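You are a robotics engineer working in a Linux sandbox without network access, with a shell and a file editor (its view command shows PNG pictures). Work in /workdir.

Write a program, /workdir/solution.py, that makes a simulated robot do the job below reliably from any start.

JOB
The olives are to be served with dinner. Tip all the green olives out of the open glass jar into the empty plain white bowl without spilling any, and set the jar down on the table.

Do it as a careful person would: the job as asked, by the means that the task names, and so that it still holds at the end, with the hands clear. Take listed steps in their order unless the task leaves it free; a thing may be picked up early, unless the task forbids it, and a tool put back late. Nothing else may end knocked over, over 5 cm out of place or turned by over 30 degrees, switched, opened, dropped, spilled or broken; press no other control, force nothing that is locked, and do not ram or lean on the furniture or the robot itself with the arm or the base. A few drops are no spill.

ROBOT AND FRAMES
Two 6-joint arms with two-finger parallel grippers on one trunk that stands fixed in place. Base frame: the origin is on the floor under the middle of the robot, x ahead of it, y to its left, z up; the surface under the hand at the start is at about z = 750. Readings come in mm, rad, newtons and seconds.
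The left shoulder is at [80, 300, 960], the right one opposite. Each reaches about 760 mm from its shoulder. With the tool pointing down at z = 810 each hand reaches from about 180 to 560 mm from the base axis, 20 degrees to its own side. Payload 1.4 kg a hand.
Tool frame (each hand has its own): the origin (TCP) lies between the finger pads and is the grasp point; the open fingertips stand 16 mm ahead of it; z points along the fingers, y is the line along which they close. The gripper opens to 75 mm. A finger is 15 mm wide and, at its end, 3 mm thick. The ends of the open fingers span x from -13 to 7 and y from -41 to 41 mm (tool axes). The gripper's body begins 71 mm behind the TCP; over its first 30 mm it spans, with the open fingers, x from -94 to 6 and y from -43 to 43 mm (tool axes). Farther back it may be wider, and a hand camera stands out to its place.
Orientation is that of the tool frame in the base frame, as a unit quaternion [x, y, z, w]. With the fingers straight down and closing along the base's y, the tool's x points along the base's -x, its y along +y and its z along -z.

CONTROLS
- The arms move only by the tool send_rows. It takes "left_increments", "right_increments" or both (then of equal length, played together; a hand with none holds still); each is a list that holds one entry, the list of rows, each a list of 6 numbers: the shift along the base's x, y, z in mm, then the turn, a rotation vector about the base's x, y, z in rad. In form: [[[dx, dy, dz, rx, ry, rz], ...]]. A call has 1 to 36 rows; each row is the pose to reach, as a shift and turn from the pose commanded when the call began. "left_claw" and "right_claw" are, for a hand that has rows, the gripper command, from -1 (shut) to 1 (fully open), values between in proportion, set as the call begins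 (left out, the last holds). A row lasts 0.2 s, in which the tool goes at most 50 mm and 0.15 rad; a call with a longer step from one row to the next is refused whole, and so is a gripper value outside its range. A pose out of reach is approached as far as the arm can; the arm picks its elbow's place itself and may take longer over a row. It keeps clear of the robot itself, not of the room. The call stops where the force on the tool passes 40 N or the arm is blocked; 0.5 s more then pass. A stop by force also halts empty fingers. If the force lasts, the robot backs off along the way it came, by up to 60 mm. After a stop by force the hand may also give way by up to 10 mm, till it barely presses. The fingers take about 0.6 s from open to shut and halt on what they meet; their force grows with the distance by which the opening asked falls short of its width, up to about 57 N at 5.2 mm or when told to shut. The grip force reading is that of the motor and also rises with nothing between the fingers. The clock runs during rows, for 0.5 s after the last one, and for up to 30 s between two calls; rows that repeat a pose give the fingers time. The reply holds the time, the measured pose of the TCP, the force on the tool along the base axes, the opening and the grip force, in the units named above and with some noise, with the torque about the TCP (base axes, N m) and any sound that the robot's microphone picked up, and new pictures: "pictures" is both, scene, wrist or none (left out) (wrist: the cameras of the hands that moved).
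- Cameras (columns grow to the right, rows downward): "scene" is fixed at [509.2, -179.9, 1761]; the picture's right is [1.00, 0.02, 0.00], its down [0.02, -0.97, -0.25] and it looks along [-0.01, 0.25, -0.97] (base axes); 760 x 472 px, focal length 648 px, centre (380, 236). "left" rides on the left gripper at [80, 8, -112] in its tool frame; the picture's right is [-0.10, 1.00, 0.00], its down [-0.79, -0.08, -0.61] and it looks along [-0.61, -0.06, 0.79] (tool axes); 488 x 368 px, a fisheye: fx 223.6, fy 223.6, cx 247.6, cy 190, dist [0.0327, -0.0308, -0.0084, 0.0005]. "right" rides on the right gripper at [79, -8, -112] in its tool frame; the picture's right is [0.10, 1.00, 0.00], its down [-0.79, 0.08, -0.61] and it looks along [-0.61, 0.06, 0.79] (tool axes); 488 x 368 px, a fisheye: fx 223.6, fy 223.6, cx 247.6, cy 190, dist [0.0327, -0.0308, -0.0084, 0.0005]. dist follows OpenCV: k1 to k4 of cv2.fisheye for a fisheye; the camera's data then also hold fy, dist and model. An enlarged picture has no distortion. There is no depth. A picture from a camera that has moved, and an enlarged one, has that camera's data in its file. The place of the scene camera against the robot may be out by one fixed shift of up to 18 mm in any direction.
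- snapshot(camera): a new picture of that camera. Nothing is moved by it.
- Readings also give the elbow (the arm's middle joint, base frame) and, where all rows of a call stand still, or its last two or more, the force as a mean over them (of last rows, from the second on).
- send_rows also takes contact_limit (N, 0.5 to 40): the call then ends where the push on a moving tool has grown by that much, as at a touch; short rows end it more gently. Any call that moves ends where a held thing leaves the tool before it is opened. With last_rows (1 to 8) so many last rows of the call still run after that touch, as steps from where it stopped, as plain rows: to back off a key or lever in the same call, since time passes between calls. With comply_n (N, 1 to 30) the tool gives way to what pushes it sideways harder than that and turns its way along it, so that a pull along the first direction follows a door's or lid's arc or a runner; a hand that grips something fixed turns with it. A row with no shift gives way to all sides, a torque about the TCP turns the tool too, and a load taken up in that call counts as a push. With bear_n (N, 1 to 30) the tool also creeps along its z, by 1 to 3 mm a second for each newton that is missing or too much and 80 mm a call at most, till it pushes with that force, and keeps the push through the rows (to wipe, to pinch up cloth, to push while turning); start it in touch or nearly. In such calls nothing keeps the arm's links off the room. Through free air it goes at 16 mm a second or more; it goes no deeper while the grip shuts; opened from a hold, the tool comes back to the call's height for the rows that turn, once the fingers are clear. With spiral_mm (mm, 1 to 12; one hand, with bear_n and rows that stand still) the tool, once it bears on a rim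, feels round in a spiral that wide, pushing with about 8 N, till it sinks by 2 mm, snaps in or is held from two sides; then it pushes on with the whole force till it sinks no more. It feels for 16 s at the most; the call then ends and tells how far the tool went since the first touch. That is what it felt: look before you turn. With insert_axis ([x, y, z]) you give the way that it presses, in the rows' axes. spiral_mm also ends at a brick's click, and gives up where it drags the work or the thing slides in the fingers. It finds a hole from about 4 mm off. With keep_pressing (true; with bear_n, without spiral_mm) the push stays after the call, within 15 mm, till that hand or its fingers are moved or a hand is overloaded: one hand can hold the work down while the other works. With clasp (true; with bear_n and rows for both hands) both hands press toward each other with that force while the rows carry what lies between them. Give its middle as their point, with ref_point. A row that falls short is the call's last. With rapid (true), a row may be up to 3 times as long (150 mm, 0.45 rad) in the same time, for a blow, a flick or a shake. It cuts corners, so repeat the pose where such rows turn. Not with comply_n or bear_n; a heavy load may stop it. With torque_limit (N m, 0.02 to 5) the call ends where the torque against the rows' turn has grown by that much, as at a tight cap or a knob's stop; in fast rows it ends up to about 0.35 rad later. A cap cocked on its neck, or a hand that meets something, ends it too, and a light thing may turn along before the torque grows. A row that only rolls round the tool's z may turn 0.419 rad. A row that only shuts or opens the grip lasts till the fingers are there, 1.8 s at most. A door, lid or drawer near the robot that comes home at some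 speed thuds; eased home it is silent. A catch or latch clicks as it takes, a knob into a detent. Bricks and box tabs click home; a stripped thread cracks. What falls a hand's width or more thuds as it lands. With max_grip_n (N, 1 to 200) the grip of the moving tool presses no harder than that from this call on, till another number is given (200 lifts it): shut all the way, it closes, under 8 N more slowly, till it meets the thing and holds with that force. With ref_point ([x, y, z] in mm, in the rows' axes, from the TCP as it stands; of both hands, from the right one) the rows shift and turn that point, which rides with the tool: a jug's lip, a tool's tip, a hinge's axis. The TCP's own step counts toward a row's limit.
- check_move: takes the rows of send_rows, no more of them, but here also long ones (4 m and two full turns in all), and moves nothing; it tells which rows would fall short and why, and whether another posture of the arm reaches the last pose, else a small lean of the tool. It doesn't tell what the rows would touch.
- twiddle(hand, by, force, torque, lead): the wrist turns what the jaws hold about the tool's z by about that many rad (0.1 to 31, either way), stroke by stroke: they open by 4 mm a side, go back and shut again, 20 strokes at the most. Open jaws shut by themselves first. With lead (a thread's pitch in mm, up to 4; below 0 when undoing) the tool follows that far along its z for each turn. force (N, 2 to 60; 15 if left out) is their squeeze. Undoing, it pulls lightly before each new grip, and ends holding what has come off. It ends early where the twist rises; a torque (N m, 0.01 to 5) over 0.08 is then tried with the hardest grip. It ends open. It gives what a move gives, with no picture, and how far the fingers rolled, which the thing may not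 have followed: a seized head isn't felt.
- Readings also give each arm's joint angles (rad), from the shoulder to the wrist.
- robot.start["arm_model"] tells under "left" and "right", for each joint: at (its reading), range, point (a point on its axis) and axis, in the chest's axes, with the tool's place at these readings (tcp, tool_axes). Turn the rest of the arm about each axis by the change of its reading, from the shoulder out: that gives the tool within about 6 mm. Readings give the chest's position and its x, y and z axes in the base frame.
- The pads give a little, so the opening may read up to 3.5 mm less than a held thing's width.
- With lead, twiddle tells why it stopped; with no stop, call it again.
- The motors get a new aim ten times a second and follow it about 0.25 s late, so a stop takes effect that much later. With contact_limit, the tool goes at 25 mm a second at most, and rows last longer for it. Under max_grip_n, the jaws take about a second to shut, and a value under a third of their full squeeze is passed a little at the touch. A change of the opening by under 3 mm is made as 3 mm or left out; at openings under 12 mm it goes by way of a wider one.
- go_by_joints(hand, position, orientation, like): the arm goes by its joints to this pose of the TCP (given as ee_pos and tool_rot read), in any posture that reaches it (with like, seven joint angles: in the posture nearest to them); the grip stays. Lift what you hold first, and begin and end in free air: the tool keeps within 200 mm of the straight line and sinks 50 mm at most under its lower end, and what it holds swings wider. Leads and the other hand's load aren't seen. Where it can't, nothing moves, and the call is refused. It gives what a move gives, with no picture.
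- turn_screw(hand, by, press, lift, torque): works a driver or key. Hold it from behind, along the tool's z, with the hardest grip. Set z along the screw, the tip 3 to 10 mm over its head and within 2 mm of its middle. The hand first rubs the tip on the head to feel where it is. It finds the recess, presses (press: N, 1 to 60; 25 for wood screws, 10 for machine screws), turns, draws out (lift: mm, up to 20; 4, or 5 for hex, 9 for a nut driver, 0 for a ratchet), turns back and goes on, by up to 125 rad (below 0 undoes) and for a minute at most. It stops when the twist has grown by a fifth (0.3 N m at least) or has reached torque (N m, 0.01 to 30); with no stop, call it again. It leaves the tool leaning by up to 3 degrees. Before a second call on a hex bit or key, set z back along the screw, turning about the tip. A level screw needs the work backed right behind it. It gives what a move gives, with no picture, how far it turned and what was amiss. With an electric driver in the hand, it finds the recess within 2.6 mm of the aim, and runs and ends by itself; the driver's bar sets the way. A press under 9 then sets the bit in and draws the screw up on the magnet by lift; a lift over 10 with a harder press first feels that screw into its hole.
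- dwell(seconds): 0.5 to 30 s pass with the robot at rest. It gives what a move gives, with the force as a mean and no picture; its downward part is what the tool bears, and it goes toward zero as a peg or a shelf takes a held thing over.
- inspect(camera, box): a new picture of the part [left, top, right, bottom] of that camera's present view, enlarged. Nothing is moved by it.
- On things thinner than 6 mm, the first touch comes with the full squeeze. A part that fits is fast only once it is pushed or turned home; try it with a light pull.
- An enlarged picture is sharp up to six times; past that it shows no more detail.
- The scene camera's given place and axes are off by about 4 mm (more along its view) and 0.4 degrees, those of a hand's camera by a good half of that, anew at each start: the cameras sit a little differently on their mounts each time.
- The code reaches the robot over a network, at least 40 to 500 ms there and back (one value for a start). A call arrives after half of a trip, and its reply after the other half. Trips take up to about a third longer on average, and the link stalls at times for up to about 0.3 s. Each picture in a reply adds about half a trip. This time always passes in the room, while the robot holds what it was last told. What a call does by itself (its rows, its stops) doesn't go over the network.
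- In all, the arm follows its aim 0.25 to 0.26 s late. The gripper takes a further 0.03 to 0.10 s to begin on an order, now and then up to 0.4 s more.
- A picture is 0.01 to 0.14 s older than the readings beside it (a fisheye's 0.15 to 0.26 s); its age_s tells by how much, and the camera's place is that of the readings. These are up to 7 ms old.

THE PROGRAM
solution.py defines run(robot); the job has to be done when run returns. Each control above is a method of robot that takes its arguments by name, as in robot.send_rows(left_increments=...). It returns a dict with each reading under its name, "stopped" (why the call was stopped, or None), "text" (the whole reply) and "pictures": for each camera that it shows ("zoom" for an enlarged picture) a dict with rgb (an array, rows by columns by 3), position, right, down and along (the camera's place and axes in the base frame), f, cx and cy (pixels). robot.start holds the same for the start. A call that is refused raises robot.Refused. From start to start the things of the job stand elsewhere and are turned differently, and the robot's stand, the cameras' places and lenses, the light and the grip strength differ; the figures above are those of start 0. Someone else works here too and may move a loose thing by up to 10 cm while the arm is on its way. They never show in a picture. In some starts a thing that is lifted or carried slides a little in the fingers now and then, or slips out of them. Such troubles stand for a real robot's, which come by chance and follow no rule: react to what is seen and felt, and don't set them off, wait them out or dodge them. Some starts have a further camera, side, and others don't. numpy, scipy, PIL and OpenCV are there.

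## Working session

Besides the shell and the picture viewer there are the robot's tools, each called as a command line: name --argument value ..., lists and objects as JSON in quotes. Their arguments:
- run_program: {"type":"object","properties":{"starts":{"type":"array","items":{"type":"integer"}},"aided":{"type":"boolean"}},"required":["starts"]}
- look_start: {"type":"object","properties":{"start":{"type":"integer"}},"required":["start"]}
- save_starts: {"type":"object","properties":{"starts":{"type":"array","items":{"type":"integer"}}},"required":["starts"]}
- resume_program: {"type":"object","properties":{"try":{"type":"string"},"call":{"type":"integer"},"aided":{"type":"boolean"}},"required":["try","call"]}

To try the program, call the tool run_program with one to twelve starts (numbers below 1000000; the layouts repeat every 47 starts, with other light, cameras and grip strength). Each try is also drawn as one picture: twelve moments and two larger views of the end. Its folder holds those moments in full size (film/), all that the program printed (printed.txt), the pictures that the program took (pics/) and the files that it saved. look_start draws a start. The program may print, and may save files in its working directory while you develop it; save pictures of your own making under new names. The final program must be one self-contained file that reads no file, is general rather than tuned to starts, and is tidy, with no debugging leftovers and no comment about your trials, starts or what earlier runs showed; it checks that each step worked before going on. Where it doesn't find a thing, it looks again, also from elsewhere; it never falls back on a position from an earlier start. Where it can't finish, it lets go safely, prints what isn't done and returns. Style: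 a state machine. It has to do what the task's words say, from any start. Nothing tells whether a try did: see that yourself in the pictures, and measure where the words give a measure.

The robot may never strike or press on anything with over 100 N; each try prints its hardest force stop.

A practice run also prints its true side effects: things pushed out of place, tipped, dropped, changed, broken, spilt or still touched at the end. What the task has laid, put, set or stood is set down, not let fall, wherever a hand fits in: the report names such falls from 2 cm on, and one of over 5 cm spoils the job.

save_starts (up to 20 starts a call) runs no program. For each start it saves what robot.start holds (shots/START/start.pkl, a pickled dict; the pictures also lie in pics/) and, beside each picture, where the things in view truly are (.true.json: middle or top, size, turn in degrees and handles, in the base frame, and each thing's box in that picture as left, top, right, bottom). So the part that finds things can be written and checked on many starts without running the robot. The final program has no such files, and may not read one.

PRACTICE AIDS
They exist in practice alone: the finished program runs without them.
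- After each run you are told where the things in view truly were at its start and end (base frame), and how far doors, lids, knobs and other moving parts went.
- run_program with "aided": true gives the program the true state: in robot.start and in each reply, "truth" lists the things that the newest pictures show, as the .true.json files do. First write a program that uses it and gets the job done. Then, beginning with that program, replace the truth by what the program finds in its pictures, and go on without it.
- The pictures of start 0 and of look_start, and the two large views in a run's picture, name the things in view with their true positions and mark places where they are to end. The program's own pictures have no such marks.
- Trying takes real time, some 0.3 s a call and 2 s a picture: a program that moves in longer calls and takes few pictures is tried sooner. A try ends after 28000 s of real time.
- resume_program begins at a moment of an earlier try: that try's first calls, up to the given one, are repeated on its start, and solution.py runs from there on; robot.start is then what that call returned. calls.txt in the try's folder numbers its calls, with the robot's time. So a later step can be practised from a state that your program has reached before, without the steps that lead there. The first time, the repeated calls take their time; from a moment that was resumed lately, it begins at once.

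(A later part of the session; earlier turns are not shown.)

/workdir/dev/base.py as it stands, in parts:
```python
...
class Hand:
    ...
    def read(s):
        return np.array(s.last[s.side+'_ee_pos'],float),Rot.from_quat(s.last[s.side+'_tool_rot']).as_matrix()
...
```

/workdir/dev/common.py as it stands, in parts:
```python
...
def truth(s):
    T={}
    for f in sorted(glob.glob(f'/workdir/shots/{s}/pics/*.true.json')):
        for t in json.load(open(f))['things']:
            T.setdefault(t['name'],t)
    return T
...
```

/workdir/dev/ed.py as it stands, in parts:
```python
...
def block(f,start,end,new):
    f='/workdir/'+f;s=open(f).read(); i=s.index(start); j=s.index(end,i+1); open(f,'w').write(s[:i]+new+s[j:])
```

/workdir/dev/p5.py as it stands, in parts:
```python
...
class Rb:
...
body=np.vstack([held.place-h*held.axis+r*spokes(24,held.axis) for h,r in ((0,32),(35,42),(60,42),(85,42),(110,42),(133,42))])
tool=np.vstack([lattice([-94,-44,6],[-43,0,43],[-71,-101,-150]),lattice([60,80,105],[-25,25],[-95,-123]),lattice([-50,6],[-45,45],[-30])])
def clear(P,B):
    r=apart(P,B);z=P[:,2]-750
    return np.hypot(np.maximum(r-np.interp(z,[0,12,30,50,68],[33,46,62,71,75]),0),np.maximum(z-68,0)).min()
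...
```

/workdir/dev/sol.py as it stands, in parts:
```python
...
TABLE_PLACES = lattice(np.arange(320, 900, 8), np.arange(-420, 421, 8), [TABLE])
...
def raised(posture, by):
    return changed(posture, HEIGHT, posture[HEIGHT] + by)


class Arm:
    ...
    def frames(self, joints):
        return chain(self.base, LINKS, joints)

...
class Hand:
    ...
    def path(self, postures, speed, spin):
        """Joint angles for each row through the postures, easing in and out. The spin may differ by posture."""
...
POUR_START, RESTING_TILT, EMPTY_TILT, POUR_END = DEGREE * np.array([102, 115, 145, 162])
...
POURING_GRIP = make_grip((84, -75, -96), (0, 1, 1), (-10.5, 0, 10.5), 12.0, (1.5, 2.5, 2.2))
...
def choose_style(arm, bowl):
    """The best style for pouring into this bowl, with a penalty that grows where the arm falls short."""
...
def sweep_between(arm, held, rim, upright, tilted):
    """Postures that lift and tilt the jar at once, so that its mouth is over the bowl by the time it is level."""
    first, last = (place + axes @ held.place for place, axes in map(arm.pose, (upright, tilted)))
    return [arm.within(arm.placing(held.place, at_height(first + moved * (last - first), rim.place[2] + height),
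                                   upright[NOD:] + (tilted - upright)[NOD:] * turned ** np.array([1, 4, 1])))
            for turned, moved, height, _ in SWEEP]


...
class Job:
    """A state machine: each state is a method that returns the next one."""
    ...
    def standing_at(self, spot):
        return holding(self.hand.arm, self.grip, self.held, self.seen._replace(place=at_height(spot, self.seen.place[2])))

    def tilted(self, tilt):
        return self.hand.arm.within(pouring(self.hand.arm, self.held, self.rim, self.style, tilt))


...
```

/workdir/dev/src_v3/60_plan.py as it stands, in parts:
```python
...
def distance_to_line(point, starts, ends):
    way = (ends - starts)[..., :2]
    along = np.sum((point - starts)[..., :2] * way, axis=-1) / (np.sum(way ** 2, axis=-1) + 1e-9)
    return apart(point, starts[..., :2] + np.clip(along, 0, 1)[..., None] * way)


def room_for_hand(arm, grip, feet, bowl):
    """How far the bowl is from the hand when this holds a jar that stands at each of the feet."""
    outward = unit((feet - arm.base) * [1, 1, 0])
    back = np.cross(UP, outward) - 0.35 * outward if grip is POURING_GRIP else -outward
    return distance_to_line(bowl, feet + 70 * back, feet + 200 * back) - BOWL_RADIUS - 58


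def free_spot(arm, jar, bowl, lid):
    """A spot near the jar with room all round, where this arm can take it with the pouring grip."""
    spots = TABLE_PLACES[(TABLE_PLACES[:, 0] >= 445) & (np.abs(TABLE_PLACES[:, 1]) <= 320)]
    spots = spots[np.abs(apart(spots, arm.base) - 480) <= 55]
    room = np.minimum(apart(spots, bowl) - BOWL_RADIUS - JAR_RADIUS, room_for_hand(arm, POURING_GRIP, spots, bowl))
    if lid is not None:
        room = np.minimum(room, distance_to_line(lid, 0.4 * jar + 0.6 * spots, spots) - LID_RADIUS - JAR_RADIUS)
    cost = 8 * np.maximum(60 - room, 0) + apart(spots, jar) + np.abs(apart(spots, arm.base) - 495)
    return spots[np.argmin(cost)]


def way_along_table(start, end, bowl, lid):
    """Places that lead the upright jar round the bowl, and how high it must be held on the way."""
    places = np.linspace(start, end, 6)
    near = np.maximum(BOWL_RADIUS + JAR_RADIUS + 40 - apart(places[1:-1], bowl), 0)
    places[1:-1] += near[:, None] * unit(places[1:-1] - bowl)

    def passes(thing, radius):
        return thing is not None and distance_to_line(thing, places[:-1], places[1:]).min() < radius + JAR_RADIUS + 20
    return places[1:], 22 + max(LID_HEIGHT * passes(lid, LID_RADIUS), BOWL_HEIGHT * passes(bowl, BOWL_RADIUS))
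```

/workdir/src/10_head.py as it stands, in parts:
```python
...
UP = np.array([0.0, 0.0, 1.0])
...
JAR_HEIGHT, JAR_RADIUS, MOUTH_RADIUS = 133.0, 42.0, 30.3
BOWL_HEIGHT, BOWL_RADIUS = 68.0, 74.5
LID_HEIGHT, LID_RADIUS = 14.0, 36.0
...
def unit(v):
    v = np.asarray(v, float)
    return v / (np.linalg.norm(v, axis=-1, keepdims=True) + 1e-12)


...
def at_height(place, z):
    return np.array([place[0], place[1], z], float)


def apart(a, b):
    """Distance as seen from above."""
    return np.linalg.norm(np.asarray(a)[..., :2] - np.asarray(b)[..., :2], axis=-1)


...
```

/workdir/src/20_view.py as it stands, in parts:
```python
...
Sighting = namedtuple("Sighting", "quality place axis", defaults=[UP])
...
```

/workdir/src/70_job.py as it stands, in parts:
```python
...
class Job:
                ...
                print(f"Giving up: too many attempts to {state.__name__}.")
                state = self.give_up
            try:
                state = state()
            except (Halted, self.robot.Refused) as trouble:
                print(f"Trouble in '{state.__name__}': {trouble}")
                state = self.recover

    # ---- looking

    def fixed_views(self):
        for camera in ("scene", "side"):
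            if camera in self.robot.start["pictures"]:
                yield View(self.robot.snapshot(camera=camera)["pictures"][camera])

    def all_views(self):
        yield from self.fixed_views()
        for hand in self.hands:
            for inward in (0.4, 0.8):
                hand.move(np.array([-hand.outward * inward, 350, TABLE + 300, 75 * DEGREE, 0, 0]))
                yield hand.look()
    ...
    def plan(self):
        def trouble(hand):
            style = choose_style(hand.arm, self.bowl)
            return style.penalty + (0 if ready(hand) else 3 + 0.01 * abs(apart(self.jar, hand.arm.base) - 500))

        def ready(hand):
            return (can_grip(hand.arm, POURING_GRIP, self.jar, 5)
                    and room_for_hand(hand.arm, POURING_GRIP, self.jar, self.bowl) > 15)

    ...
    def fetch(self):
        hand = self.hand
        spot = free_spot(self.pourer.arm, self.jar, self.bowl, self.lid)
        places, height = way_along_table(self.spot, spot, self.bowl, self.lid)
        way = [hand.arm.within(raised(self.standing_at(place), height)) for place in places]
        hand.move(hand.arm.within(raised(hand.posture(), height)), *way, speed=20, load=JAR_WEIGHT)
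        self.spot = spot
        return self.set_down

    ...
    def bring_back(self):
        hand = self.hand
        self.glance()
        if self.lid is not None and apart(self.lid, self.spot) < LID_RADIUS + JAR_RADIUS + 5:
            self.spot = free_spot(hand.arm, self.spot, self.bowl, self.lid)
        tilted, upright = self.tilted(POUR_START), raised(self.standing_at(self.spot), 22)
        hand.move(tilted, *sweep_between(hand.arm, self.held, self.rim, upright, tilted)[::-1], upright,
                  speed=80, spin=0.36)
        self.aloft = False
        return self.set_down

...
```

View /workdir/view/a.png

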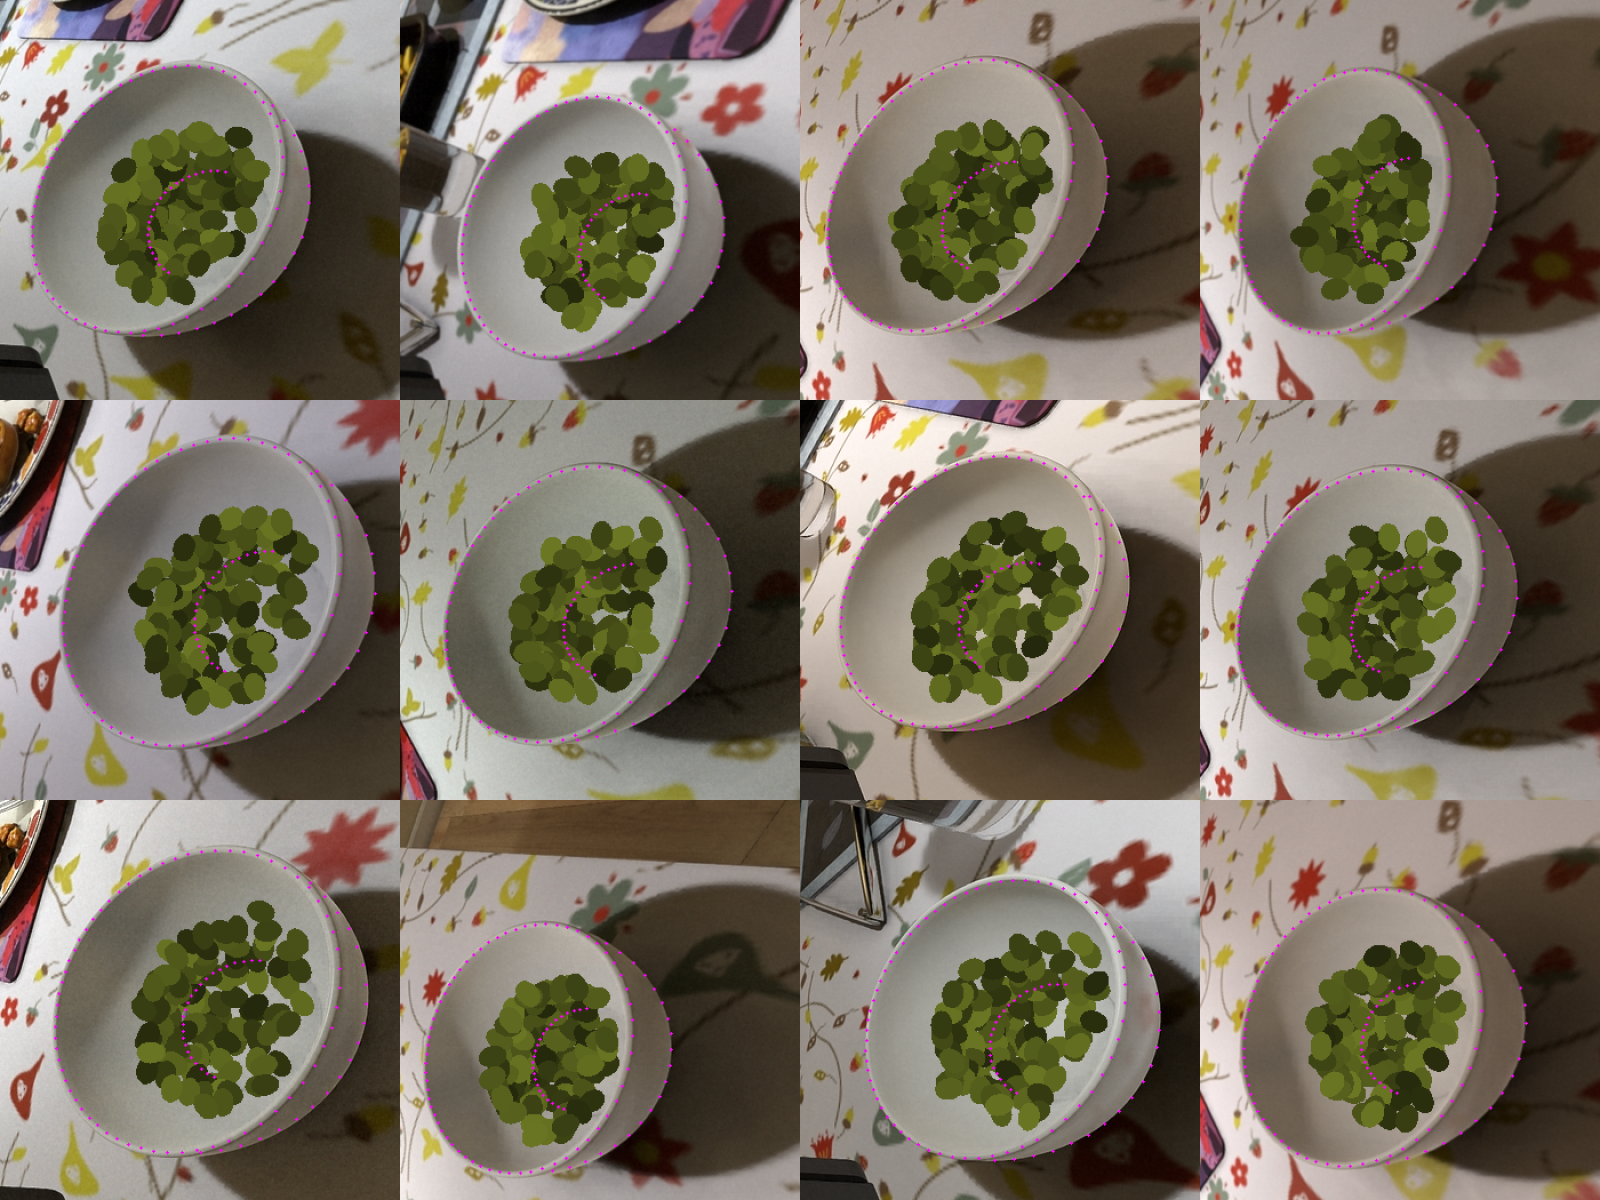

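```bash
cd /workdir; cat dev/p5.py dev/lay.py; python3 dev/p5.py
```

```text
import sys; sys.path.insert(0,'/workdir/dev')
from sol import *
from lay import layouts
from common import load
np.set_printoptions(suppress=True,precision=0,linewidth=200)
class Rb:
    start=load(0)
    class Refused(Exception): pass
def sagang(arm,po,com,W=6.5):
    q=arm.joints(po);s=arm.sag(q,com);qc=q+W*s-0.5*PLAY*np.tanh(s*STIFFNESS/30)
    return Rotation.from_matrix(arm.frames(qc)[1]@arm.frames(q)[1].T).magnitude()
held=POURING_GRIP.jar
body=np.vstack([held.place-h*held.axis+r*spokes(24,held.axis) for h,r in ((0,32),(35,42),(60,42),(85,42),(110,42),(133,42))])
tool=np.vstack([lattice([-94,-44,6],[-43,0,43],[-71,-101,-150]),lattice([60,80,105],[-25,25],[-95,-123]),lattice([-50,6],[-45,45],[-30])])
def clear(P,B):
    r=apart(P,B);z=P[:,2]-750
    return np.hypot(np.maximum(r-np.interp(z,[0,12,30,50,68],[33,46,62,71,75]),0),np.maximum(z-68,0)).min()
for s,(J,B,T) in layouts().items():
    if s>46: break
    j=Job(Rb());j.jar=at_height(J,750);j.bowl=at_height(B,750);j.lid=at_height(T['lid']['centre'],750)
    st=j.plan();out=[s,st.__name__[:4],j.pourer.side[0],j.hand.side[0],j.grip.wrist[:1]/DEGREE]
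    if st.__name__!='rehearse':
        S=getattr(j,'goal',None)
        if S is None: S=free_spot(j.pourer.arm,j.jar,j.bowl,j.lid)
        j.seen=Sighting(1,at_height(J,890));j.held=j.grip.jar
        po=raised(j.standing_at(S),22)
        out+=[S[:2],'len %d bowl %d lid %d h %d'%(apart(S,J),apart(S,B),apart(S,j.lid),way_along_table(j.jar,S,j.bowl,j.lid)[1]),j.hand.arm.reaches(po)]
        p0=j.pourer;j.jar=S;out+=[j.plan().__name__=='rehearse' and j.pourer is p0]
    h=j.hand=j.pourer;j.grip=POURING_GRIP;j.held=held;j.rim=Sighting(1,j.bowl+68*UP);j.style=sty=choose_style(h.arm,j.bowl);j.seen=Sighting(1,at_height(j.jar,883))
    up=raised(j.standing_at(j.jar),18);h.posture=lambda:up
    tip=[j.tilted(t) for t in np.linspace(POUR_START,EMPTY_TILT,4)]
    path=h.path(sweep_between(h.arm,held,j.rim,up,tip[0])+tip,80,[x[-1] for x in SWEEP]+[.16,.037,.037,.037])+[h.arm.joints(j.tilted(POUR_END))]
    F=[h.arm.frames(q) for q in path];com=held.place-68*held.axis
    tl=np.array([angle_between(f[1]@held.axis,UP) for f in F])/DEGREE
    out+=['| w',sty.swing,sty.nods[0],'pen %d'%sty.penalty,'rows',len(path),((tl>25)&(tl<95)).sum(),'sag %.3f %.3f'%(sagang(h.arm,tip[0],com),sagang(h.arm,tip[-1],com)),'tilt %d'%tl.max(),'q4 %d'%(min(q[3] for q in path)/DEGREE),'clr %d %d'%(min(clear(f[0]+body@f[1].T,B) for f in F),min(clear(f[0]+tool@f[1].T,B) for f in F)),'x %d'%max((f[0]+body@f[1].T)[:,0].max() for f in F)]
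    print(*out)
import sys; sys.path.insert(0,'/workdir/dev')
from common import *
def layouts():
    out={}
    for s in starts():
        T=truth(s)
        if 'jar of green olives' in T and 'cereal bowl' in T: out[s]=(np.array(T['jar of green olives']['centre'][:2]),np.array(T['cereal bowl']['centre'][:2]),T)
    return out
if __name__=='__main__':
  for s,(J,B,T) in layouts().items():
    n=np.linalg.norm
    print(s,J,B,'JL %d JR %d BL %d BR %d JB %d'%(n(J-[60,300]),n(J-[60,-300]),n(B-[60,300]),n(B-[60,-300]),n(J-B)),'lid',T.get('lid',{}).get('centre'))
0 appr r l [30.] [448.  28.] len 292 bowl 180 lid 244 h 22 True True | w -68 0 pen 2 rows 30 4 sag 0.163 0.147 tilt 162 q4 -68 clr 35 21 x 736
1 appr r l [30.] [488. -20.] len 224 bowl 206 lid 220 h 22 True True | w -58 0 pen 7 rows 30 4 sag 0.185 0.169 tilt 162 q4 -62 clr 35 20 x 804
2 rehe l l [84.] | w -78 0 pen 0 rows 31 4 sag 0.140 0.123 tilt 162 q4 -68 clr 35 23 x 611
3 rehe l l [84.] | w -68 0 pen 2 rows 31 4 sag 0.165 0.149 tilt 162 q4 -65 clr 36 21 x 664
4 appr r l [30.] [504. -28.] len 172 bowl 177 lid 294 h 22 True True | w -78 0 pen 0 rows 31 4 sag 0.140 0.123 tilt 162 q4 -67 clr 35 23 x 746
5 appr r l [25.] [488.   4.] len 255 bowl 177 lid 253 h 22 True True | w -78 0 pen 0 rows 31 4 sag 0.138 0.120 tilt 162 q4 -71 clr 35 23 x 716
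6 appr r l [30.] [504. -12.] len 112 bowl 268 lid 232 h 22 True True | w -78 0 pen 0 rows 31 4 sag 0.145 0.128 tilt 162 q4 -60 clr 35 23 x 793
7 appr r l [30.] [496.  -4.] len 181 bowl 179 lid 308 h 22 True True | w -78 0 pen 0 rows 31 4 sag 0.137 0.120 tilt 162 q4 -72 clr 35 23 x 715
8 rehe l l [84.] | w -78 0 pen 0 rows 31 4 sag 0.145 0.128 tilt 162 q4 -60 clr 35 23 x 703
9 appr r l [30.] [448.  60.] len 200 bowl 178 lid 260 h 22 True True | w -78 0 pen 0 rows 31 4 sag 0.134 0.117 tilt 162 q4 -76 clr 35 23 x 662
10 appr l l [30.] [576. 164.] len 126 bowl 241 lid 138 h 22 True True | w -78 0 pen 0 rows 31 4 sag 0.145 0.128 tilt 162 q4 -59 clr 35 23 x 689
11 rehe l l [84.] | w -68 0 pen 2 rows 31 4 sag 0.165 0.148 tilt 162 q4 -66 clr 35 21 x 690
12 appr r l [30.] [448.  60.] len 238 bowl 182 lid 243 h 22 True True | w -78 0 pen 0 rows 31 4 sag 0.137 0.120 tilt 162 q4 -72 clr 35 23 x 682
13 appr r l [30.] [472.  36.] len 122 bowl 177 lid 181 h 22 True True | w -80 20 pen 1 rows 31 4 sag 0.129 0.110 tilt 162 q4 -62 clr 35 25 x 644
14 appr r l [30.] [448.  20.] len 97 bowl 196 lid 251 h 22 True True | w -80 20 pen 1 rows 31 4 sag 0.128 0.109 tilt 162 q4 -63 clr 35 25 x 652
15 appr r l [30.] [456.  28.] len 175 bowl 177 lid 196 h 22 True True | w -80 20 pen 1 rows 31 4 sag 0.131 0.112 tilt 162 q4 -59 clr 35 25 x 661
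16 appr r l [30.] [448.  68.] len 53 bowl 246 lid 189 h 22 True True | w -78 0 pen 0 rows 31 4 sag 0.137 0.120 tilt 162 q4 -72 clr 35 23 x 710
17 appr r l [30.] [480. -20.] len 269 bowl 176 lid 327 h 22 True True | w -78 0 pen 0 rows 31 4 sag 0.144 0.127 tilt 162 q4 -62 clr 35 23 x 760
18 appr l l [30.] [560. 124.] len 36 bowl 252 lid 139 h 22 True True | w -78 0 pen 0 rows 31 4 sag 0.138 0.121 tilt 162 q4 -70 clr 35 23 x 658
19 appr r l [30.] [472. -12.] len 287 bowl 214 lid 225 h 22 True True | w -58 0 pen 7 rows 30 4 sag 0.183 0.167 tilt 162 q4 -65 clr 35 20 x 790
20 appr r l [30.] [456.  12.] len 262 bowl 180 lid 302 h 22 True True | w -78 0 pen 0 rows 31 4 sag 0.143 0.126 tilt 162 q4 -63 clr 35 23 x 738
21 appr r l [30.] [456.   4.] len 307 bowl 180 lid 310 h 22 True True | w -58 0 pen 7 rows 30 4 sag 0.184 0.168 tilt 162 q4 -63 clr 35 20 x 751
22 appr r l [30.] [448.  60.] len 270 bowl 183 lid 215 h 22 True True | w -78 0 pen 0 rows 31 4 sag 0.133 0.116 tilt 162 q4 -77 clr 35 23 x 657
23 appr r l [30.] [480.  12.] len 62 bowl 178 lid 238 h 22 True True | w -78 0 pen 0 rows 31 4 sag 0.132 0.115 tilt 162 q4 -78 clr 35 23 x 676
24 appr r l [15.] [488. -36.] len 319 bowl 179 lid 307 h 22 True True | w -78 0 pen 0 rows 31 4 sag 0.143 0.126 tilt 162 q4 -63 clr 35 23 x 762
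25 appr r l [30.] [448.  60.] len 145 bowl 182 lid 284 h 22 True True | w -68 0 pen 2 rows 30 4 sag 0.163 0.147 tilt 162 q4 -68 clr 35 21 x 726
26 appr r l [30.] [512. -28.] len 96 bowl 256 lid 231 h 22 True True | w -78 0 pen 0 rows 31 4 sag 0.135 0.118 tilt 162 q4 -74 clr 35 23 x 726
27 appr l l [30.] [448.  76.] len 266 bowl 161 lid 201 h 22 True True | w -68 0 pen 2 rows 30 4 sag 0.166 0.149 tilt 162 q4 -64 clr 8 21 x 752
28 appr r l [30.] [448.  12.] len 199 bowl 180 lid 258 h 22 True True | w -68 0 pen 2 rows 30 4 sag 0.166 0.149 tilt 162 q4 -64 clr 35 21 x 750
29 appr r l [30.] [448.  68.] len 172 bowl 173 lid 208 h 22 True True | w -78 0 pen 0 rows 31 4 sag 0.133 0.116 tilt 162 q4 -77 clr 35 23 x 649
30 rehe r r [84.] | w -78 0 pen 0 rows 31 4 sag 0.142 0.124 tilt 162 q4 -65 clr 35 23 x 756
31 appr l l [30.] [576. 164.] len 141 bowl 184 lid 138 h 22 True True | w -78 0 pen 0 rows 31 4 sag 0.144 0.127 tilt 162 q4 -61 clr 35 23 x 702
32 appr r l [25.] [456.   4.] len 232 bowl 176 lid 217 h 22 True True | w -78 0 pen 0 rows 31 4 sag 0.134 0.117 tilt 162 q4 -75 clr 35 23 x 689
33 appr l l [30.] [568. 132.] len 103 bowl 183 lid 136 h 22 True True | w -78 0 pen 0 rows 31 4 sag 0.134 0.117 tilt 162 q4 -76 clr 35 23 x 670
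34 appr r l [20.] [504.  -4.] len 258 bowl 177 lid 258 h 22 True True | w -80 20 pen 1 rows 31 4 sag 0.126 0.107 tilt 162 q4 -66 clr 35 25 x 638
35 appr r l [30.] [496. -12.] len 123 bowl 198 lid 281 h 22 True True | w -78 0 pen 0 rows 31 4 sag 0.134 0.117 tilt 162 q4 -76 clr 35 23 x 705
36 rehe l l [84.] | w -78 0 pen 0 rows 31 4 sag 0.136 0.119 tilt 162 q4 -73 clr 35 23 x 563
37 appr r l [30.] [488.  20.] len 128 bowl 252 lid 190 h 22 True True | w -80 20 pen 1 rows 31 4 sag 0.130 0.111 tilt 162 q4 -60 clr 35 25 x 687
38 appr l l [15.] [552. 108.] len 194 bowl 216 lid 142 h 22 True True | w -78 0 pen 1 rows 31 4 sag 0.146 0.129 tilt 162 q4 -58 clr 35 23 x 665
39 appr r l [30.] [512. -20.] len 163 bowl 177 lid 236 h 22 True True | w -80 20 pen 1 rows 31 4 sag 0.130 0.111 tilt 162 q4 -61 clr 35 25 x 675
40 appr r l [30.] [464.   4.] len 266 bowl 177 lid 281 h 22 True True | w -78 0 pen 0 rows 31 4 sag 0.146 0.129 tilt 162 q4 -58 clr 35 23 x 758
41 appr r l [25.] [488.   4.] len 309 bowl 244 lid 270 h 22 True True | w -68 0 pen 2 rows 30 4 sag 0.163 0.147 tilt 162 q4 -68 clr 35 21 x 790
42 appr r l [20.] [464.  44.] len 278 bowl 178 lid 178 h 22 True True | w -80 20 pen 1 rows 31 4 sag 0.129 0.110 tilt 162 q4 -62 clr 35 25 x 639
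43 rehe r r [84.] | w -78 0 pen 0 rows 31 4 sag 0.135 0.118 tilt 162 q4 -75 clr 35 23 x 719
44 appr r l [25.] [456.   4.] len 262 bowl 178 lid 243 h 22 True True | w -78 0 pen 0 rows 31 4 sag 0.135 0.118 tilt 162 q4 -74 clr 35 23 x 695
45 appr r l [30.] [448.  28.] len 151 bowl 324 lid 311 h 22 True True | w 15 0 pen 35 rows 33 5 sag 0.214 0.216 tilt 162 q4 -42 clr 35 21 x 811
46 appr r l [30.] [480.  12.] len 117 bowl 220 lid 248 h 22 True True | w -78 0 pen 0 rows 31 4 sag 0.143 0.126 tilt 162 q4 -63 clr 35 23 x 761
```

```bash
cd /workdir; for r in runs/043_* runs/042_*; do echo $r $(grep -E "^==|find_bowl" $r/log.txt | awk '/^==/{s=$2} /find_bowl/{printf "%s:%s ", substr(s,1,4), $4}'); done
```

```text
runs/043_start11 surv:0.97 appr:0.98 lift:0.97 brin:0.22
runs/043_start2 surv:0.94 appr:0.95 surv:0.94 appr:0.94 lift:0.95 brin:0.12
runs/043_start3 surv:0.80 appr:0.82 lift:0.79 brin:0.13
runs/043_start30 surv:0.76 appr:0.77 lift:0.77 brin:0.17
runs/043_start36 surv:0.95 appr:0.97 lift:0.96 brin:0.12
runs/043_start43 surv:0.98 surv:0.77 appr:0.99 lift:0.99 surv:0.99 surv:0.77 appr:0.87 surv:0.99 surv:0.78 appr:0.99 lift:0.99 brin:0.21
runs/043_start8 surv:0.96 appr:0.97 lift:0.95 surv:0.95 appr:0.96 surv:0.96 appr:0.97 lift:0.96 brin:0.14
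runs/042_start0 surv:1.00 appr:1.00 surv:1.00 appr:1.00 lift:1.00 surv:1.00 surv:0.99 surv:1.00 surv:1.00 surv:1.00 surv:1.00 surv:1.00
runs/042_start1 surv:1.00 appr:1.00 surv:1.00 appr:1.00 surv:1.00 appr:1.00 lift:1.00 brin:0.18
runs/042_start2 surv:0.94 appr:0.95 lift:0.95 brin:0.18
runs/042_start25 surv:0.94 appr:0.95 lift:0.96 brin:0.20
runs/042_start30 surv:0.76 appr:0.77 lift:0.78 brin:0.06
runs/042_start36 surv:0.95 appr:0.97 lift:0.96 surv:0.22 surv:0.21 surv:0.29 surv:0.25 surv:0.29 surv:0.21 surv:0.22 surv:0.21 surv:0.28 surv:0.23 surv:0.31 surv:0.21 surv:0.22 surv:0.21 surv:0.27 surv:0.26 surv:0.28 surv:0.20 surv:0.22 surv:0.21 surv:0.28 surv:0.25 surv:0.29 surv:0.20 surv:0.22 surv:0.21 surv:0.26 surv:0.26 surv:0.29 surv:0.19 surv:0.23 surv:0.21 surv:0.28 surv:0.23 surv:0.28 surv:0.21 surv:0.22 surv:0.21 surv:0.31 surv:0.25 surv:0.28 surv:0.21 surv:0.22 surv:0.21 surv:0.28 surv:0.26 surv:0.26 surv:0.21
runs/042_start4 surv:0.88 appr:0.87 surv:0.76 appr:0.16 surv:0.75 appr:0.72 lift:0.71 brin:0.16
runs/042_start43 surv:0.98 surv:0.77 appr:0.99 lift:0.99 brin:0.17
runs/042_start5 surv:1.00 appr:1.00 surv:1.00 appr:1.00 lift:1.00 brin:0.18
runs/042_start8 surv:0.96 appr:0.97 lift:0.94 surv:0.95 surv:0.89 surv:0.64 surv:0.52 surv:0.78
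```

```bash
cd /workdir; python3 dev/lay.py | head -47 | cut -c1-110; python3 - <<'E'
import sys; sys.path.insert(0,'/workdir/dev')
from common import *
for k,t in truth(0).items(): print(k,t.get('centre'),t.get('size'))
E
```

```text
0 [684. 201.] [602. -66.] JL 631 JR 800 BL 654 BR 590 JB 279 lid [550.0, 250.0, 757.0]
1 [676. 103.] [ 673. -111.] JL 646 JR 736 BL 738 BR 641 JB 214 lid [500.0, 200.0, 757.0]
2 [485.  98.] [448. -74.] JL 470 JR 582 BL 538 BR 449 JB 175 lid [500.0, 300.0, 757.0]
3 [534. 143.] [ 499. -116.] JL 499 JR 648 BL 604 BR 476 JB 261 lid [550.0, 250.0, 757.0]
4 [656.  54.] [ 591. -183.] JL 644 JR 693 BL 717 BR 543 JB 245 lid [600.0, 250.0, 757.0]
5 [725. 100.] [ 564. -156.] JL 694 JR 776 BL 679 BR 524 JB 302 lid [550.0, 250.0, 757.0]
6 [598.  49.] [ 634. -247.] JL 593 JR 641 BL 792 BR 576 JB 298 lid [600.0, 200.0, 757.0]
7 [647.  96.] [ 562. -171.] JL 621 JR 708 BL 688 BR 518 JB 280 lid [550.0, 300.0, 757.0]
8 [592. 191.] [517. -49.] JL 543 JR 723 BL 575 BR 521 JB 251 lid [550.0, 300.0, 757.0]
9 [636. 129.] [ 519. -104.] JL 600 JR 718 BL 611 BR 499 JB 260 lid [550.0, 300.0, 757.0]
10 [702. 164.] [507. -67.] JL 656 JR 792 BL 578 BR 504 JB 302 lid [550.0, 300.0, 757.0]
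11 [428. 185.] [529. -78.] JL 385 JR 608 BL 602 BR 518 JB 281 lid [500.0, 300.0, 757.0]
12 [682. 105.] [538. -99.] JL 651 JR 742 BL 622 BR 518 JB 249 lid [600.0, 250.0, 757.0]
13 [583.  87.] [ 495. -140.] JL 564 JR 650 BL 618 BR 463 JB 243 lid [550.0, 200.0, 757.0]
14 [524.  81.] [ 500. -169.] JL 513 JR 600 BL 643 BR 459 JB 251 lid [550.0, 250.0, 757.0]
15 [628.  61.] [ 511. -141.] JL 616 JR 673 BL 630 BR 478 JB 233 lid [550.0, 200.0, 757.0]
16 [489. 103.] [ 559. -152.] JL 472 JR 588 BL 673 BR 520 JB 264 lid [500.0, 250.0, 757.0]
17 [712. 118.] [ 607. -143.] JL 676 JR 774 BL 703 BR 569 JB 281 lid [550.0, 300.0, 757.0]
18 [596. 125.] [419. -86.] JL 563 JR 684 BL 527 BR 417 JB 275 lid [500.0, 250.0, 757.0]
19 [708. 153.] [ 660. -115.] JL 664 JR 790 BL 729 BR 627 JB 272 lid [550.0, 200.0, 757.0]
20 [684. 143.] [ 589. -110.] JL 643 JR 765 BL 669 BR 562 JB 270 lid [550.0, 300.0, 757.0]
21 [701. 189.] [634. -25.] JL 650 JR 806 BL 659 BR 636 JB 224 lid [550.0, 300.0, 757.0]
22 [715. 105.] [ 514. -111.] JL 683 JR 770 BL 612 BR 491 JB 295 lid [550.0, 250.0, 757.0]
23 [542.  20.] [ 526. -160.] JL 557 JR 578 BL 654 BR 486 JB 180 lid [500.0, 250.0, 757.0]
24 [762. 128.] [ 607. -170.] JL 722 JR 822 BL 721 BR 562 JB 335 lid [600.0, 250.0, 757.0]
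25 [556. 157.] [595. -48.] JL 516 JR 674 BL 638 BR 591 JB 208 lid [600.0, 300.0, 757.0]
26 [595.  22.] [ 567. -279.] JL 602 JR 624 BL 769 BR 507 JB 302 lid [550.0, 200.0, 757.0]
27 [685. 198.] [591.   0.] JL 633 JR 799 BL 609 BR 609 JB 219 lid [550.0, 250.0, 757.0]
28 [615. 122.] [617. -50.] JL 582 JR 697 BL 657 BR 610 JB 172 lid [550.0, 250.0, 757.0]
29 [613. 119.] [508. -95.] JL 581 JR 693 BL 597 BR 492 JB 238 lid [550.0, 250.0, 757.0]
30 [477.  59.] [ 601. -188.] JL 481 JR 550 BL 728 BR 552 JB 276 lid [550.0, 250.0, 757.0]
31 [717. 176.] [535. -16.] JL 668 JR 811 BL 570 BR 553 JB 264 lid [550.0, 300.0, 757.0]
32 [688.   0.] [ 539. -152.] JL 695 JR 695 BL 658 BR 501 JB 212 lid [550.0, 200.0, 757.0]
33 [669. 153.] [452. -10.] JL 626 JR 759 BL 499 BR 487 JB 271 lid [500.0, 250.0, 757.0]
34 [742.  97.] [ 486. -181.] JL 711 JR 789 BL 642 BR 442 JB 377 lid [550.0, 250.0, 757.0]
35 [599.  56.] [ 550. -203.] JL 591 JR 645 BL 702 BR 499 JB 263 lid [600.0, 250.0, 757.0]
36 [422. 146.] [406. -77.] JL 393 JR 574 BL 511 BR 411 JB 223 lid [500.0, 250.0, 757.0]
37 [591.  96.] [ 529. -229.] JL 568 JR 662 BL 706 BR 474 JB 330 lid [550.0, 200.0, 757.0]
38 [744.  75.] [487. -99.] JL 720 JR 780 BL 584 BR 471 JB 310 lid [550.0, 250.0, 757.0]
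39 [665.  37.] [ 519. -197.] JL 659 JR 692 BL 676 BR 470 JB 275 lid [600.0, 200.0, 757.0]
40 [707. 114.] [ 608. -100.] JL 673 JR 768 BL 678 BR 583 JB 235 lid [600.0, 250.0, 757.0]
41 [741. 183.] [ 641. -187.] JL 690 JR 834 BL 758 BR 591 JB 383 lid [600.0, 250.0, 757.0]
42 [740.  84.] [ 491. -132.] JL 713 JR 780 BL 610 BR 462 JB 329 lid [550.0, 200.0, 757.0]
43 [538. -50.] [ 561. -237.] JL 592 JR 539 BL 734 BR 504 JB 188 lid [550.0, 200.0, 757.0]
44 [713.  55.] [ 545. -151.] JL 697 JR 743 BL 662 BR 507 JB 265 lid [600.0, 200.0, 757.0]
45 [564. 126.] [769. -18.] JL 533 JR 659 BL 777 BR 763 JB 250 lid [600.0, 300.0, 757.0]
46 [574.  82.] [ 606. -169.] JL 558 JR 640 BL 719 BR 561 JB 253 lid [550.0, 250.0, 757.0]
jar of green olives [684.0, 201.0, 816.0] [84.0, 84.0, 133.0]
cereal bowl [602.0, -66.0, 784.0] [150.0, 148.0, 68.0]
lid [550.0, 250.0, 757.0] [72.0, 71.0, 14.0]
dinner fork [705.0, -383.0, 772.0] [200.0, 26.0, 14.0]
piece of stuffing [763.0, -320.0, 769.0] [20.0, 18.0, 13.0]
```

```bash
cd /workdir; grep -n "def fit_bowl" -A4 src/40_fit.py; cat > dev/p6.py <<'E'
exec(open('/workdir/dev/p5.py').read().split('for s,(J,B,T)')[0])
j=Job(Rb());h=j.hand=j.hands[1];j.grip=POURING_GRIP;j.held=held
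J=at_height(h.arm.base+[450,0,0],750)
print('rows: bowl outward of the jar; columns: bowl to the left of the jar', np.arange(-200,201,40))
for dx in range(200,-121,-40):
    out=[]
    for dy in range(-200,201,40):
        B=J+[dx,dy,0]
        if np.hypot(dx,dy)<120: out.append('   .   ');continue
        j.rim=Sighting(1,B+68*UP);j.style=choose_style(h.arm,B);j.seen=Sighting(1,at_height(J,883))
        up=raised(j.standing_at(J),18);h.posture=lambda:up
        tip=[j.tilted(t) for t in np.linspace(POUR_START,EMPTY_TILT,4)]
        F=[h.arm.frames(q) for q in h.path(sweep_between(h.arm,held,j.rim,up,tip[0])+tip,20,.1)]
        out.append('%3d/%3d'%(min(clear(f[0]+body@f[1].T,B) for f in F),min(clear(f[0]+tool@f[1].T,B) for f in F)))
    print('%4d'%dx,*out)
E
python3 dev/p6.py
```

```text
157:def fit_bowl(view, rim):
158-    offsets = lattice(np.arange(-36, 37, 8), np.linspace(-0.12, 0.12, 5), np.linspace(-0.2, 0.2, 9))
159-    return fit_outline(view.facing(rim, 1.5, 440), bowl_outline, rim, 70, offsets)
160-
161-
rows: bowl outward of the jar; columns: bowl to the left of the jar [-200 -160 -120  -80  -40    0   40   80  120  160  200]
 200  36/ 21  36/ 21  33/ 21  28/ 21  24/ 21  21/ 21  20/ 21  22/ 21  24/ 21  25/ 21  28/ 21
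 160  36/ 21  36/ 21  32/ 21  22/ 21  12/ 21   8/ 21  10/ 21  18/ 21  19/ 21  22/ 21  26/ 21
 120  36/ 21  36/ 21  28/ 23   4/ 23   0/ 23   0/ 23   0/ 23   0/ 23  14/ 23  21/ 21  25/ 21
  80  35/ 23  36/ 23  22/ 23    .       .       .       .       .      0/ 17  19/ 23  25/ 23
  40  36/ 23  36/ 23  10/ 23    .       .       .       .       .      0/ 16  17/ 16  27/ 23
   0  36/ 23  35/ 25   4/ 25    .       .       .       .       .      0/ 15  23/ 15  33/ 22
 -40  35/ 25  35/ 25  11/ 25    .       .       .       .       .      9/ 13  35/ 15  35/ 24
 -80  35/ 25  35/ 25  29/ 25    .       .       .       .       .     27/ 13  35/ 15  35/ 25
-120  35/ 25  35/ 26  35/ 26  30/ 23  12/ 23   5/ 16  11/ 13  28/ 13  35/ 13  35/ 21  35/ 25
```

```bash
cd /workdir; python3 - <<'E'
import sys; sys.path.insert(0,'dev'); from ed import *
block('src/60_plan.py','def room_for_hand','def way_along_table','''def room_for_hand(arm, grip, feet, bowl):
    """How far the bowl is from the hand that holds a jar at each of the feet, and from the jar as it is tilted."""
    outward = unit((feet - arm.base) * [1, 1, 0])
    left = np.cross(UP, outward)
    back = left - 0.35 * outward if grip is POURING_GRIP else -outward
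    room = distance_to_line(bowl, feet + 70 * back, feet + 200 * back) - 58
    if grip is POURING_GRIP:
        room = np.minimum(room, distance_to_line(bowl, feet, feet + 55 * outward + 25 * left) - JAR_RADIUS)
    return room - BOWL_RADIUS


def free_spot(arm, jar, bowl, lid):
    """A spot near the jar with room all round, where this arm can take it with the pouring grip, and its cost."""
    spots = TABLE_PLACES[(TABLE_PLACES[:, 0] >= 445) & (np.abs(TABLE_PLACES[:, 1]) <= 320)]
    spots = spots[np.abs(apart(spots, arm.base) - 480) <= 55]
    room = room_for_hand(arm, POURING_GRIP, spots, bowl)
    if lid is not None:
        room = np.minimum(room, distance_to_line(lid, 0.4 * jar + 0.6 * spots, spots) - LID_RADIUS - JAR_RADIUS)
    cost = 8 * np.maximum(60 - room, 0) + apart(spots, jar) + np.abs(apart(spots, arm.base) - 495)
    return spots[np.argmin(cost)], cost.min()


''')
J='src/70_job.py'
sub(J,'''            return style.penalty + (0 if ready(hand) else 3 + 0.01 * abs(apart(self.jar, hand.arm.base) - 500))
''','''            return style.penalty + (0 if ready(hand) else 3 + 0.01 * free_spot(hand.arm, *self.layout())[1])
''')
sub(J,'spot = free_spot(self.pourer.arm, self.jar, self.bowl, self.lid)','spot, _ = free_spot(self.pourer.arm, *self.layout())')
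sub(J,'self.spot = free_spot(hand.arm, self.spot, self.bowl, self.lid)','self.spot, _ = free_spot(hand.arm, *self.layout())')
sub(J,'''    # ---- looking
''','''    # ---- looking

    def layout(self):
        return self.jar, self.bowl, self.lid
''')
sub('dev/p5.py','j.jar,j.bowl,j.lid)\n        j.seen','j.jar,j.bowl,j.lid)[0]\n        j.seen')
E
dev/build.sh x10; python3 dev/p5.py | cut -c1-150 | sed 's/rows.*tilt//'
```

```text
1245 solution.py
0 appr r l [30.] [448.  28.] len 292 bowl 180 lid 244 h 22 True True | w -68 0 pen 2  162 q4 -68 clr 35 21 x 736
1 appr r l [30.] [488. -20.] len 224 bowl 206 lid 220 h 22 True True | w -58 0 pen 7  162 q4 -62 clr 35 20 x 804
2 rehe l l [84.] | w -78 0 pen 0  162 q4 -68 clr 35 23 x 611
3 rehe l l [84.] | w -68 0 pen 2  162 q4 -65 clr 36 21 x 664
4 appr r l [30.] [504. -28.] len 172 bowl 177 lid 294 h 22 True True | w -78 0 pen 0  162 q4 -67 clr 35 23 x 746
5 appr r l [25.] [488.   4.] len 255 bowl 177 lid 253 h 22 True True | w -78 0 pen 0  162 q4 -71 clr 35 23 x 716
6 appr r l [30.] [504. -12.] len 112 bowl 268 lid 232 h 22 True True | w -78 0 pen 0  162 q4 -60 clr 35 23 x 793
7 appr r l [30.] [496.  -4.] len 181 bowl 179 lid 308 h 22 True True | w -78 0 pen 0  162 q4 -72 clr 35 23 x 715
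8 rehe l l [84.] | w -78 0 pen 0  162 q4 -60 clr 35 23 x 703
9 appr r l [30.] [448.  60.] len 200 bowl 178 lid 260 h 22 True True | w -78 0 pen 0  162 q4 -76 clr 35 23 x 662
10 appr l l [30.] [576. 164.] len 126 bowl 241 lid 138 h 22 True True | w -78 0 pen 0  162 q4 -59 clr 35 23 x 689
11 rehe l l [84.] | w -68 0 pen 2  162 q4 -66 clr 35 21 x 690
12 appr r l [30.] [448.  60.] len 238 bowl 182 lid 243 h 22 True True | w -78 0 pen 0  162 q4 -72 clr 35 23 x 682
13 appr r l [30.] [472.  36.] len 122 bowl 177 lid 181 h 22 True True | w -80 20 pen 1  162 q4 -62 clr 35 25 x 644
14 appr r l [30.] [448.  20.] len 97 bowl 196 lid 251 h 22 True True | w -80 20 pen 1  162 q4 -63 clr 35 25 x 652
15 appr r l [30.] [456.  28.] len 175 bowl 177 lid 196 h 22 True True | w -80 20 pen 1  162 q4 -59 clr 35 25 x 661
16 appr r l [30.] [448.  68.] len 53 bowl 246 lid 189 h 22 True True | w -78 0 pen 0  162 q4 -72 clr 35 23 x 710
17 appr r l [30.] [480. -20.] len 269 bowl 176 lid 327 h 22 True True | w -78 0 pen 0  162 q4 -62 clr 35 23 x 760
18 appr l l [30.] [560. 124.] len 36 bowl 252 lid 139 h 22 True True | w -78 0 pen 0  162 q4 -70 clr 35 23 x 658
19 appr r l [30.] [472. -12.] len 287 bowl 214 lid 225 h 22 True True | w -58 0 pen 7  162 q4 -65 clr 35 20 x 790
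20 appr r l [30.] [456.  12.] len 262 bowl 180 lid 302 h 22 True True | w -78 0 pen 0  162 q4 -63 clr 35 23 x 738
21 appr r l [30.] [448.  12.] len 308 bowl 189 lid 305 h 22 True True | w -58 0 pen 7  162 q4 -63 clr 35 20 x 751
22 appr r l [30.] [448.  60.] len 270 bowl 183 lid 215 h 22 True True | w -78 0 pen 0  162 q4 -77 clr 35 23 x 657
23 appr r l [30.] [480.  12.] len 62 bowl 178 lid 238 h 22 True True | w -78 0 pen 0  162 q4 -78 clr 35 23 x 676
24 appr r l [15.] [488. -36.] len 319 bowl 179 lid 307 h 22 True True | w -78 0 pen 0  162 q4 -63 clr 35 23 x 762
25 appr r l [30.] [448.  60.] len 145 bowl 182 lid 284 h 22 True True | w -68 0 pen 2  162 q4 -68 clr 35 21 x 726
26 appr r l [30.] [512. -28.] len 96 bowl 256 lid 231 h 22 True True | w -78 0 pen 0  162 q4 -74 clr 35 23 x 726
27 appr l l [30.] [560. 140.] len 137 bowl 143 lid 110 h 22 True True | w -68 0 pen 2  162 q4 -64 clr 23 21 x 752
28 appr r l [30.] [448.  12.] len 199 bowl 180 lid 258 h 22 True True | w -68 0 pen 2  162 q4 -64 clr 35 21 x 750
29 appr r l [30.] [448.  68.] len 172 bowl 173 lid 208 h 22 True True | w -78 0 pen 0  162 q4 -77 clr 35 23 x 649
30 rehe r r [84.] | w -78 0 pen 0  162 q4 -65 clr 35 23 x 756
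31 appr l l [30.] [576. 164.] len 141 bowl 184 lid 138 h 22 True True | w -78 0 pen 0  162 q4 -61 clr 35 23 x 702
32 appr r l [25.] [456.   4.] len 232 bowl 176 lid 217 h 22 True True | w -78 0 pen 0  162 q4 -75 clr 35 23 x 689
33 appr l l [30.] [568. 132.] len 103 bowl 183 lid 136 h 22 True True | w -78 0 pen 0  162 q4 -76 clr 35 23 x 670
34 appr r l [20.] [504.  -4.] len 258 bowl 177 lid 258 h 22 True True | w -80 20 pen 1  162 q4 -66 clr 35 25 x 638
35 appr r l [30.] [496. -12.] len 123 bowl 198 lid 281 h 22 True True | w -78 0 pen 0  162 q4 -76 clr 35 23 x 705
36 rehe l l [84.] | w -78 0 pen 0  162 q4 -73 clr 35 23 x 563
37 appr r l [30.] [488.  20.] len 128 bowl 252 lid 190 h 22 True True | w -80 20 pen 1  162 q4 -60 clr 35 25 x 687
38 appr l l [15.] [552. 108.] len 194 bowl 216 lid 142 h 22 True True | w -78 0 pen 1  162 q4 -58 clr 35 23 x 665
39 appr r l [30.] [512. -20.] len 163 bowl 177 lid 236 h 22 True True | w -80 20 pen 1  162 q4 -61 clr 35 25 x 675
40 appr r l [30.] [464.   4.] len 266 bowl 177 lid 281 h 22 True True | w -78 0 pen 0  162 q4 -58 clr 35 23 x 758
41 appr r l [25.] [488.   4.] len 309 bowl 244 lid 270 h 22 True True | w -68 0 pen 2  162 q4 -68 clr 35 21 x 790
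42 appr r l [20.] [464.  44.] len 278 bowl 178 lid 178 h 22 True True | w -80 20 pen 1  162 q4 -62 clr 35 25 x 639
43 rehe r r [84.] | w -78 0 pen 0  162 q4 -75 clr 35 23 x 719
44 appr r l [25.] [456.   4.] len 262 bowl 178 lid 243 h 22 True True | w -78 0 pen 0  162 q4 -74 clr 35 23 x 695
45 appr r l [30.] [448.  28.] len 151 bowl 324 lid 311 h 22 True True | w 15 0 pen 35  162 q4 -42 clr 35 21 x 811
46 appr r l [30.] [480.  12.] len 117 bowl 220 lid 248 h 22 True True | w -78 0 pen 0  162 q4 -63 clr 35 23 x 761
```

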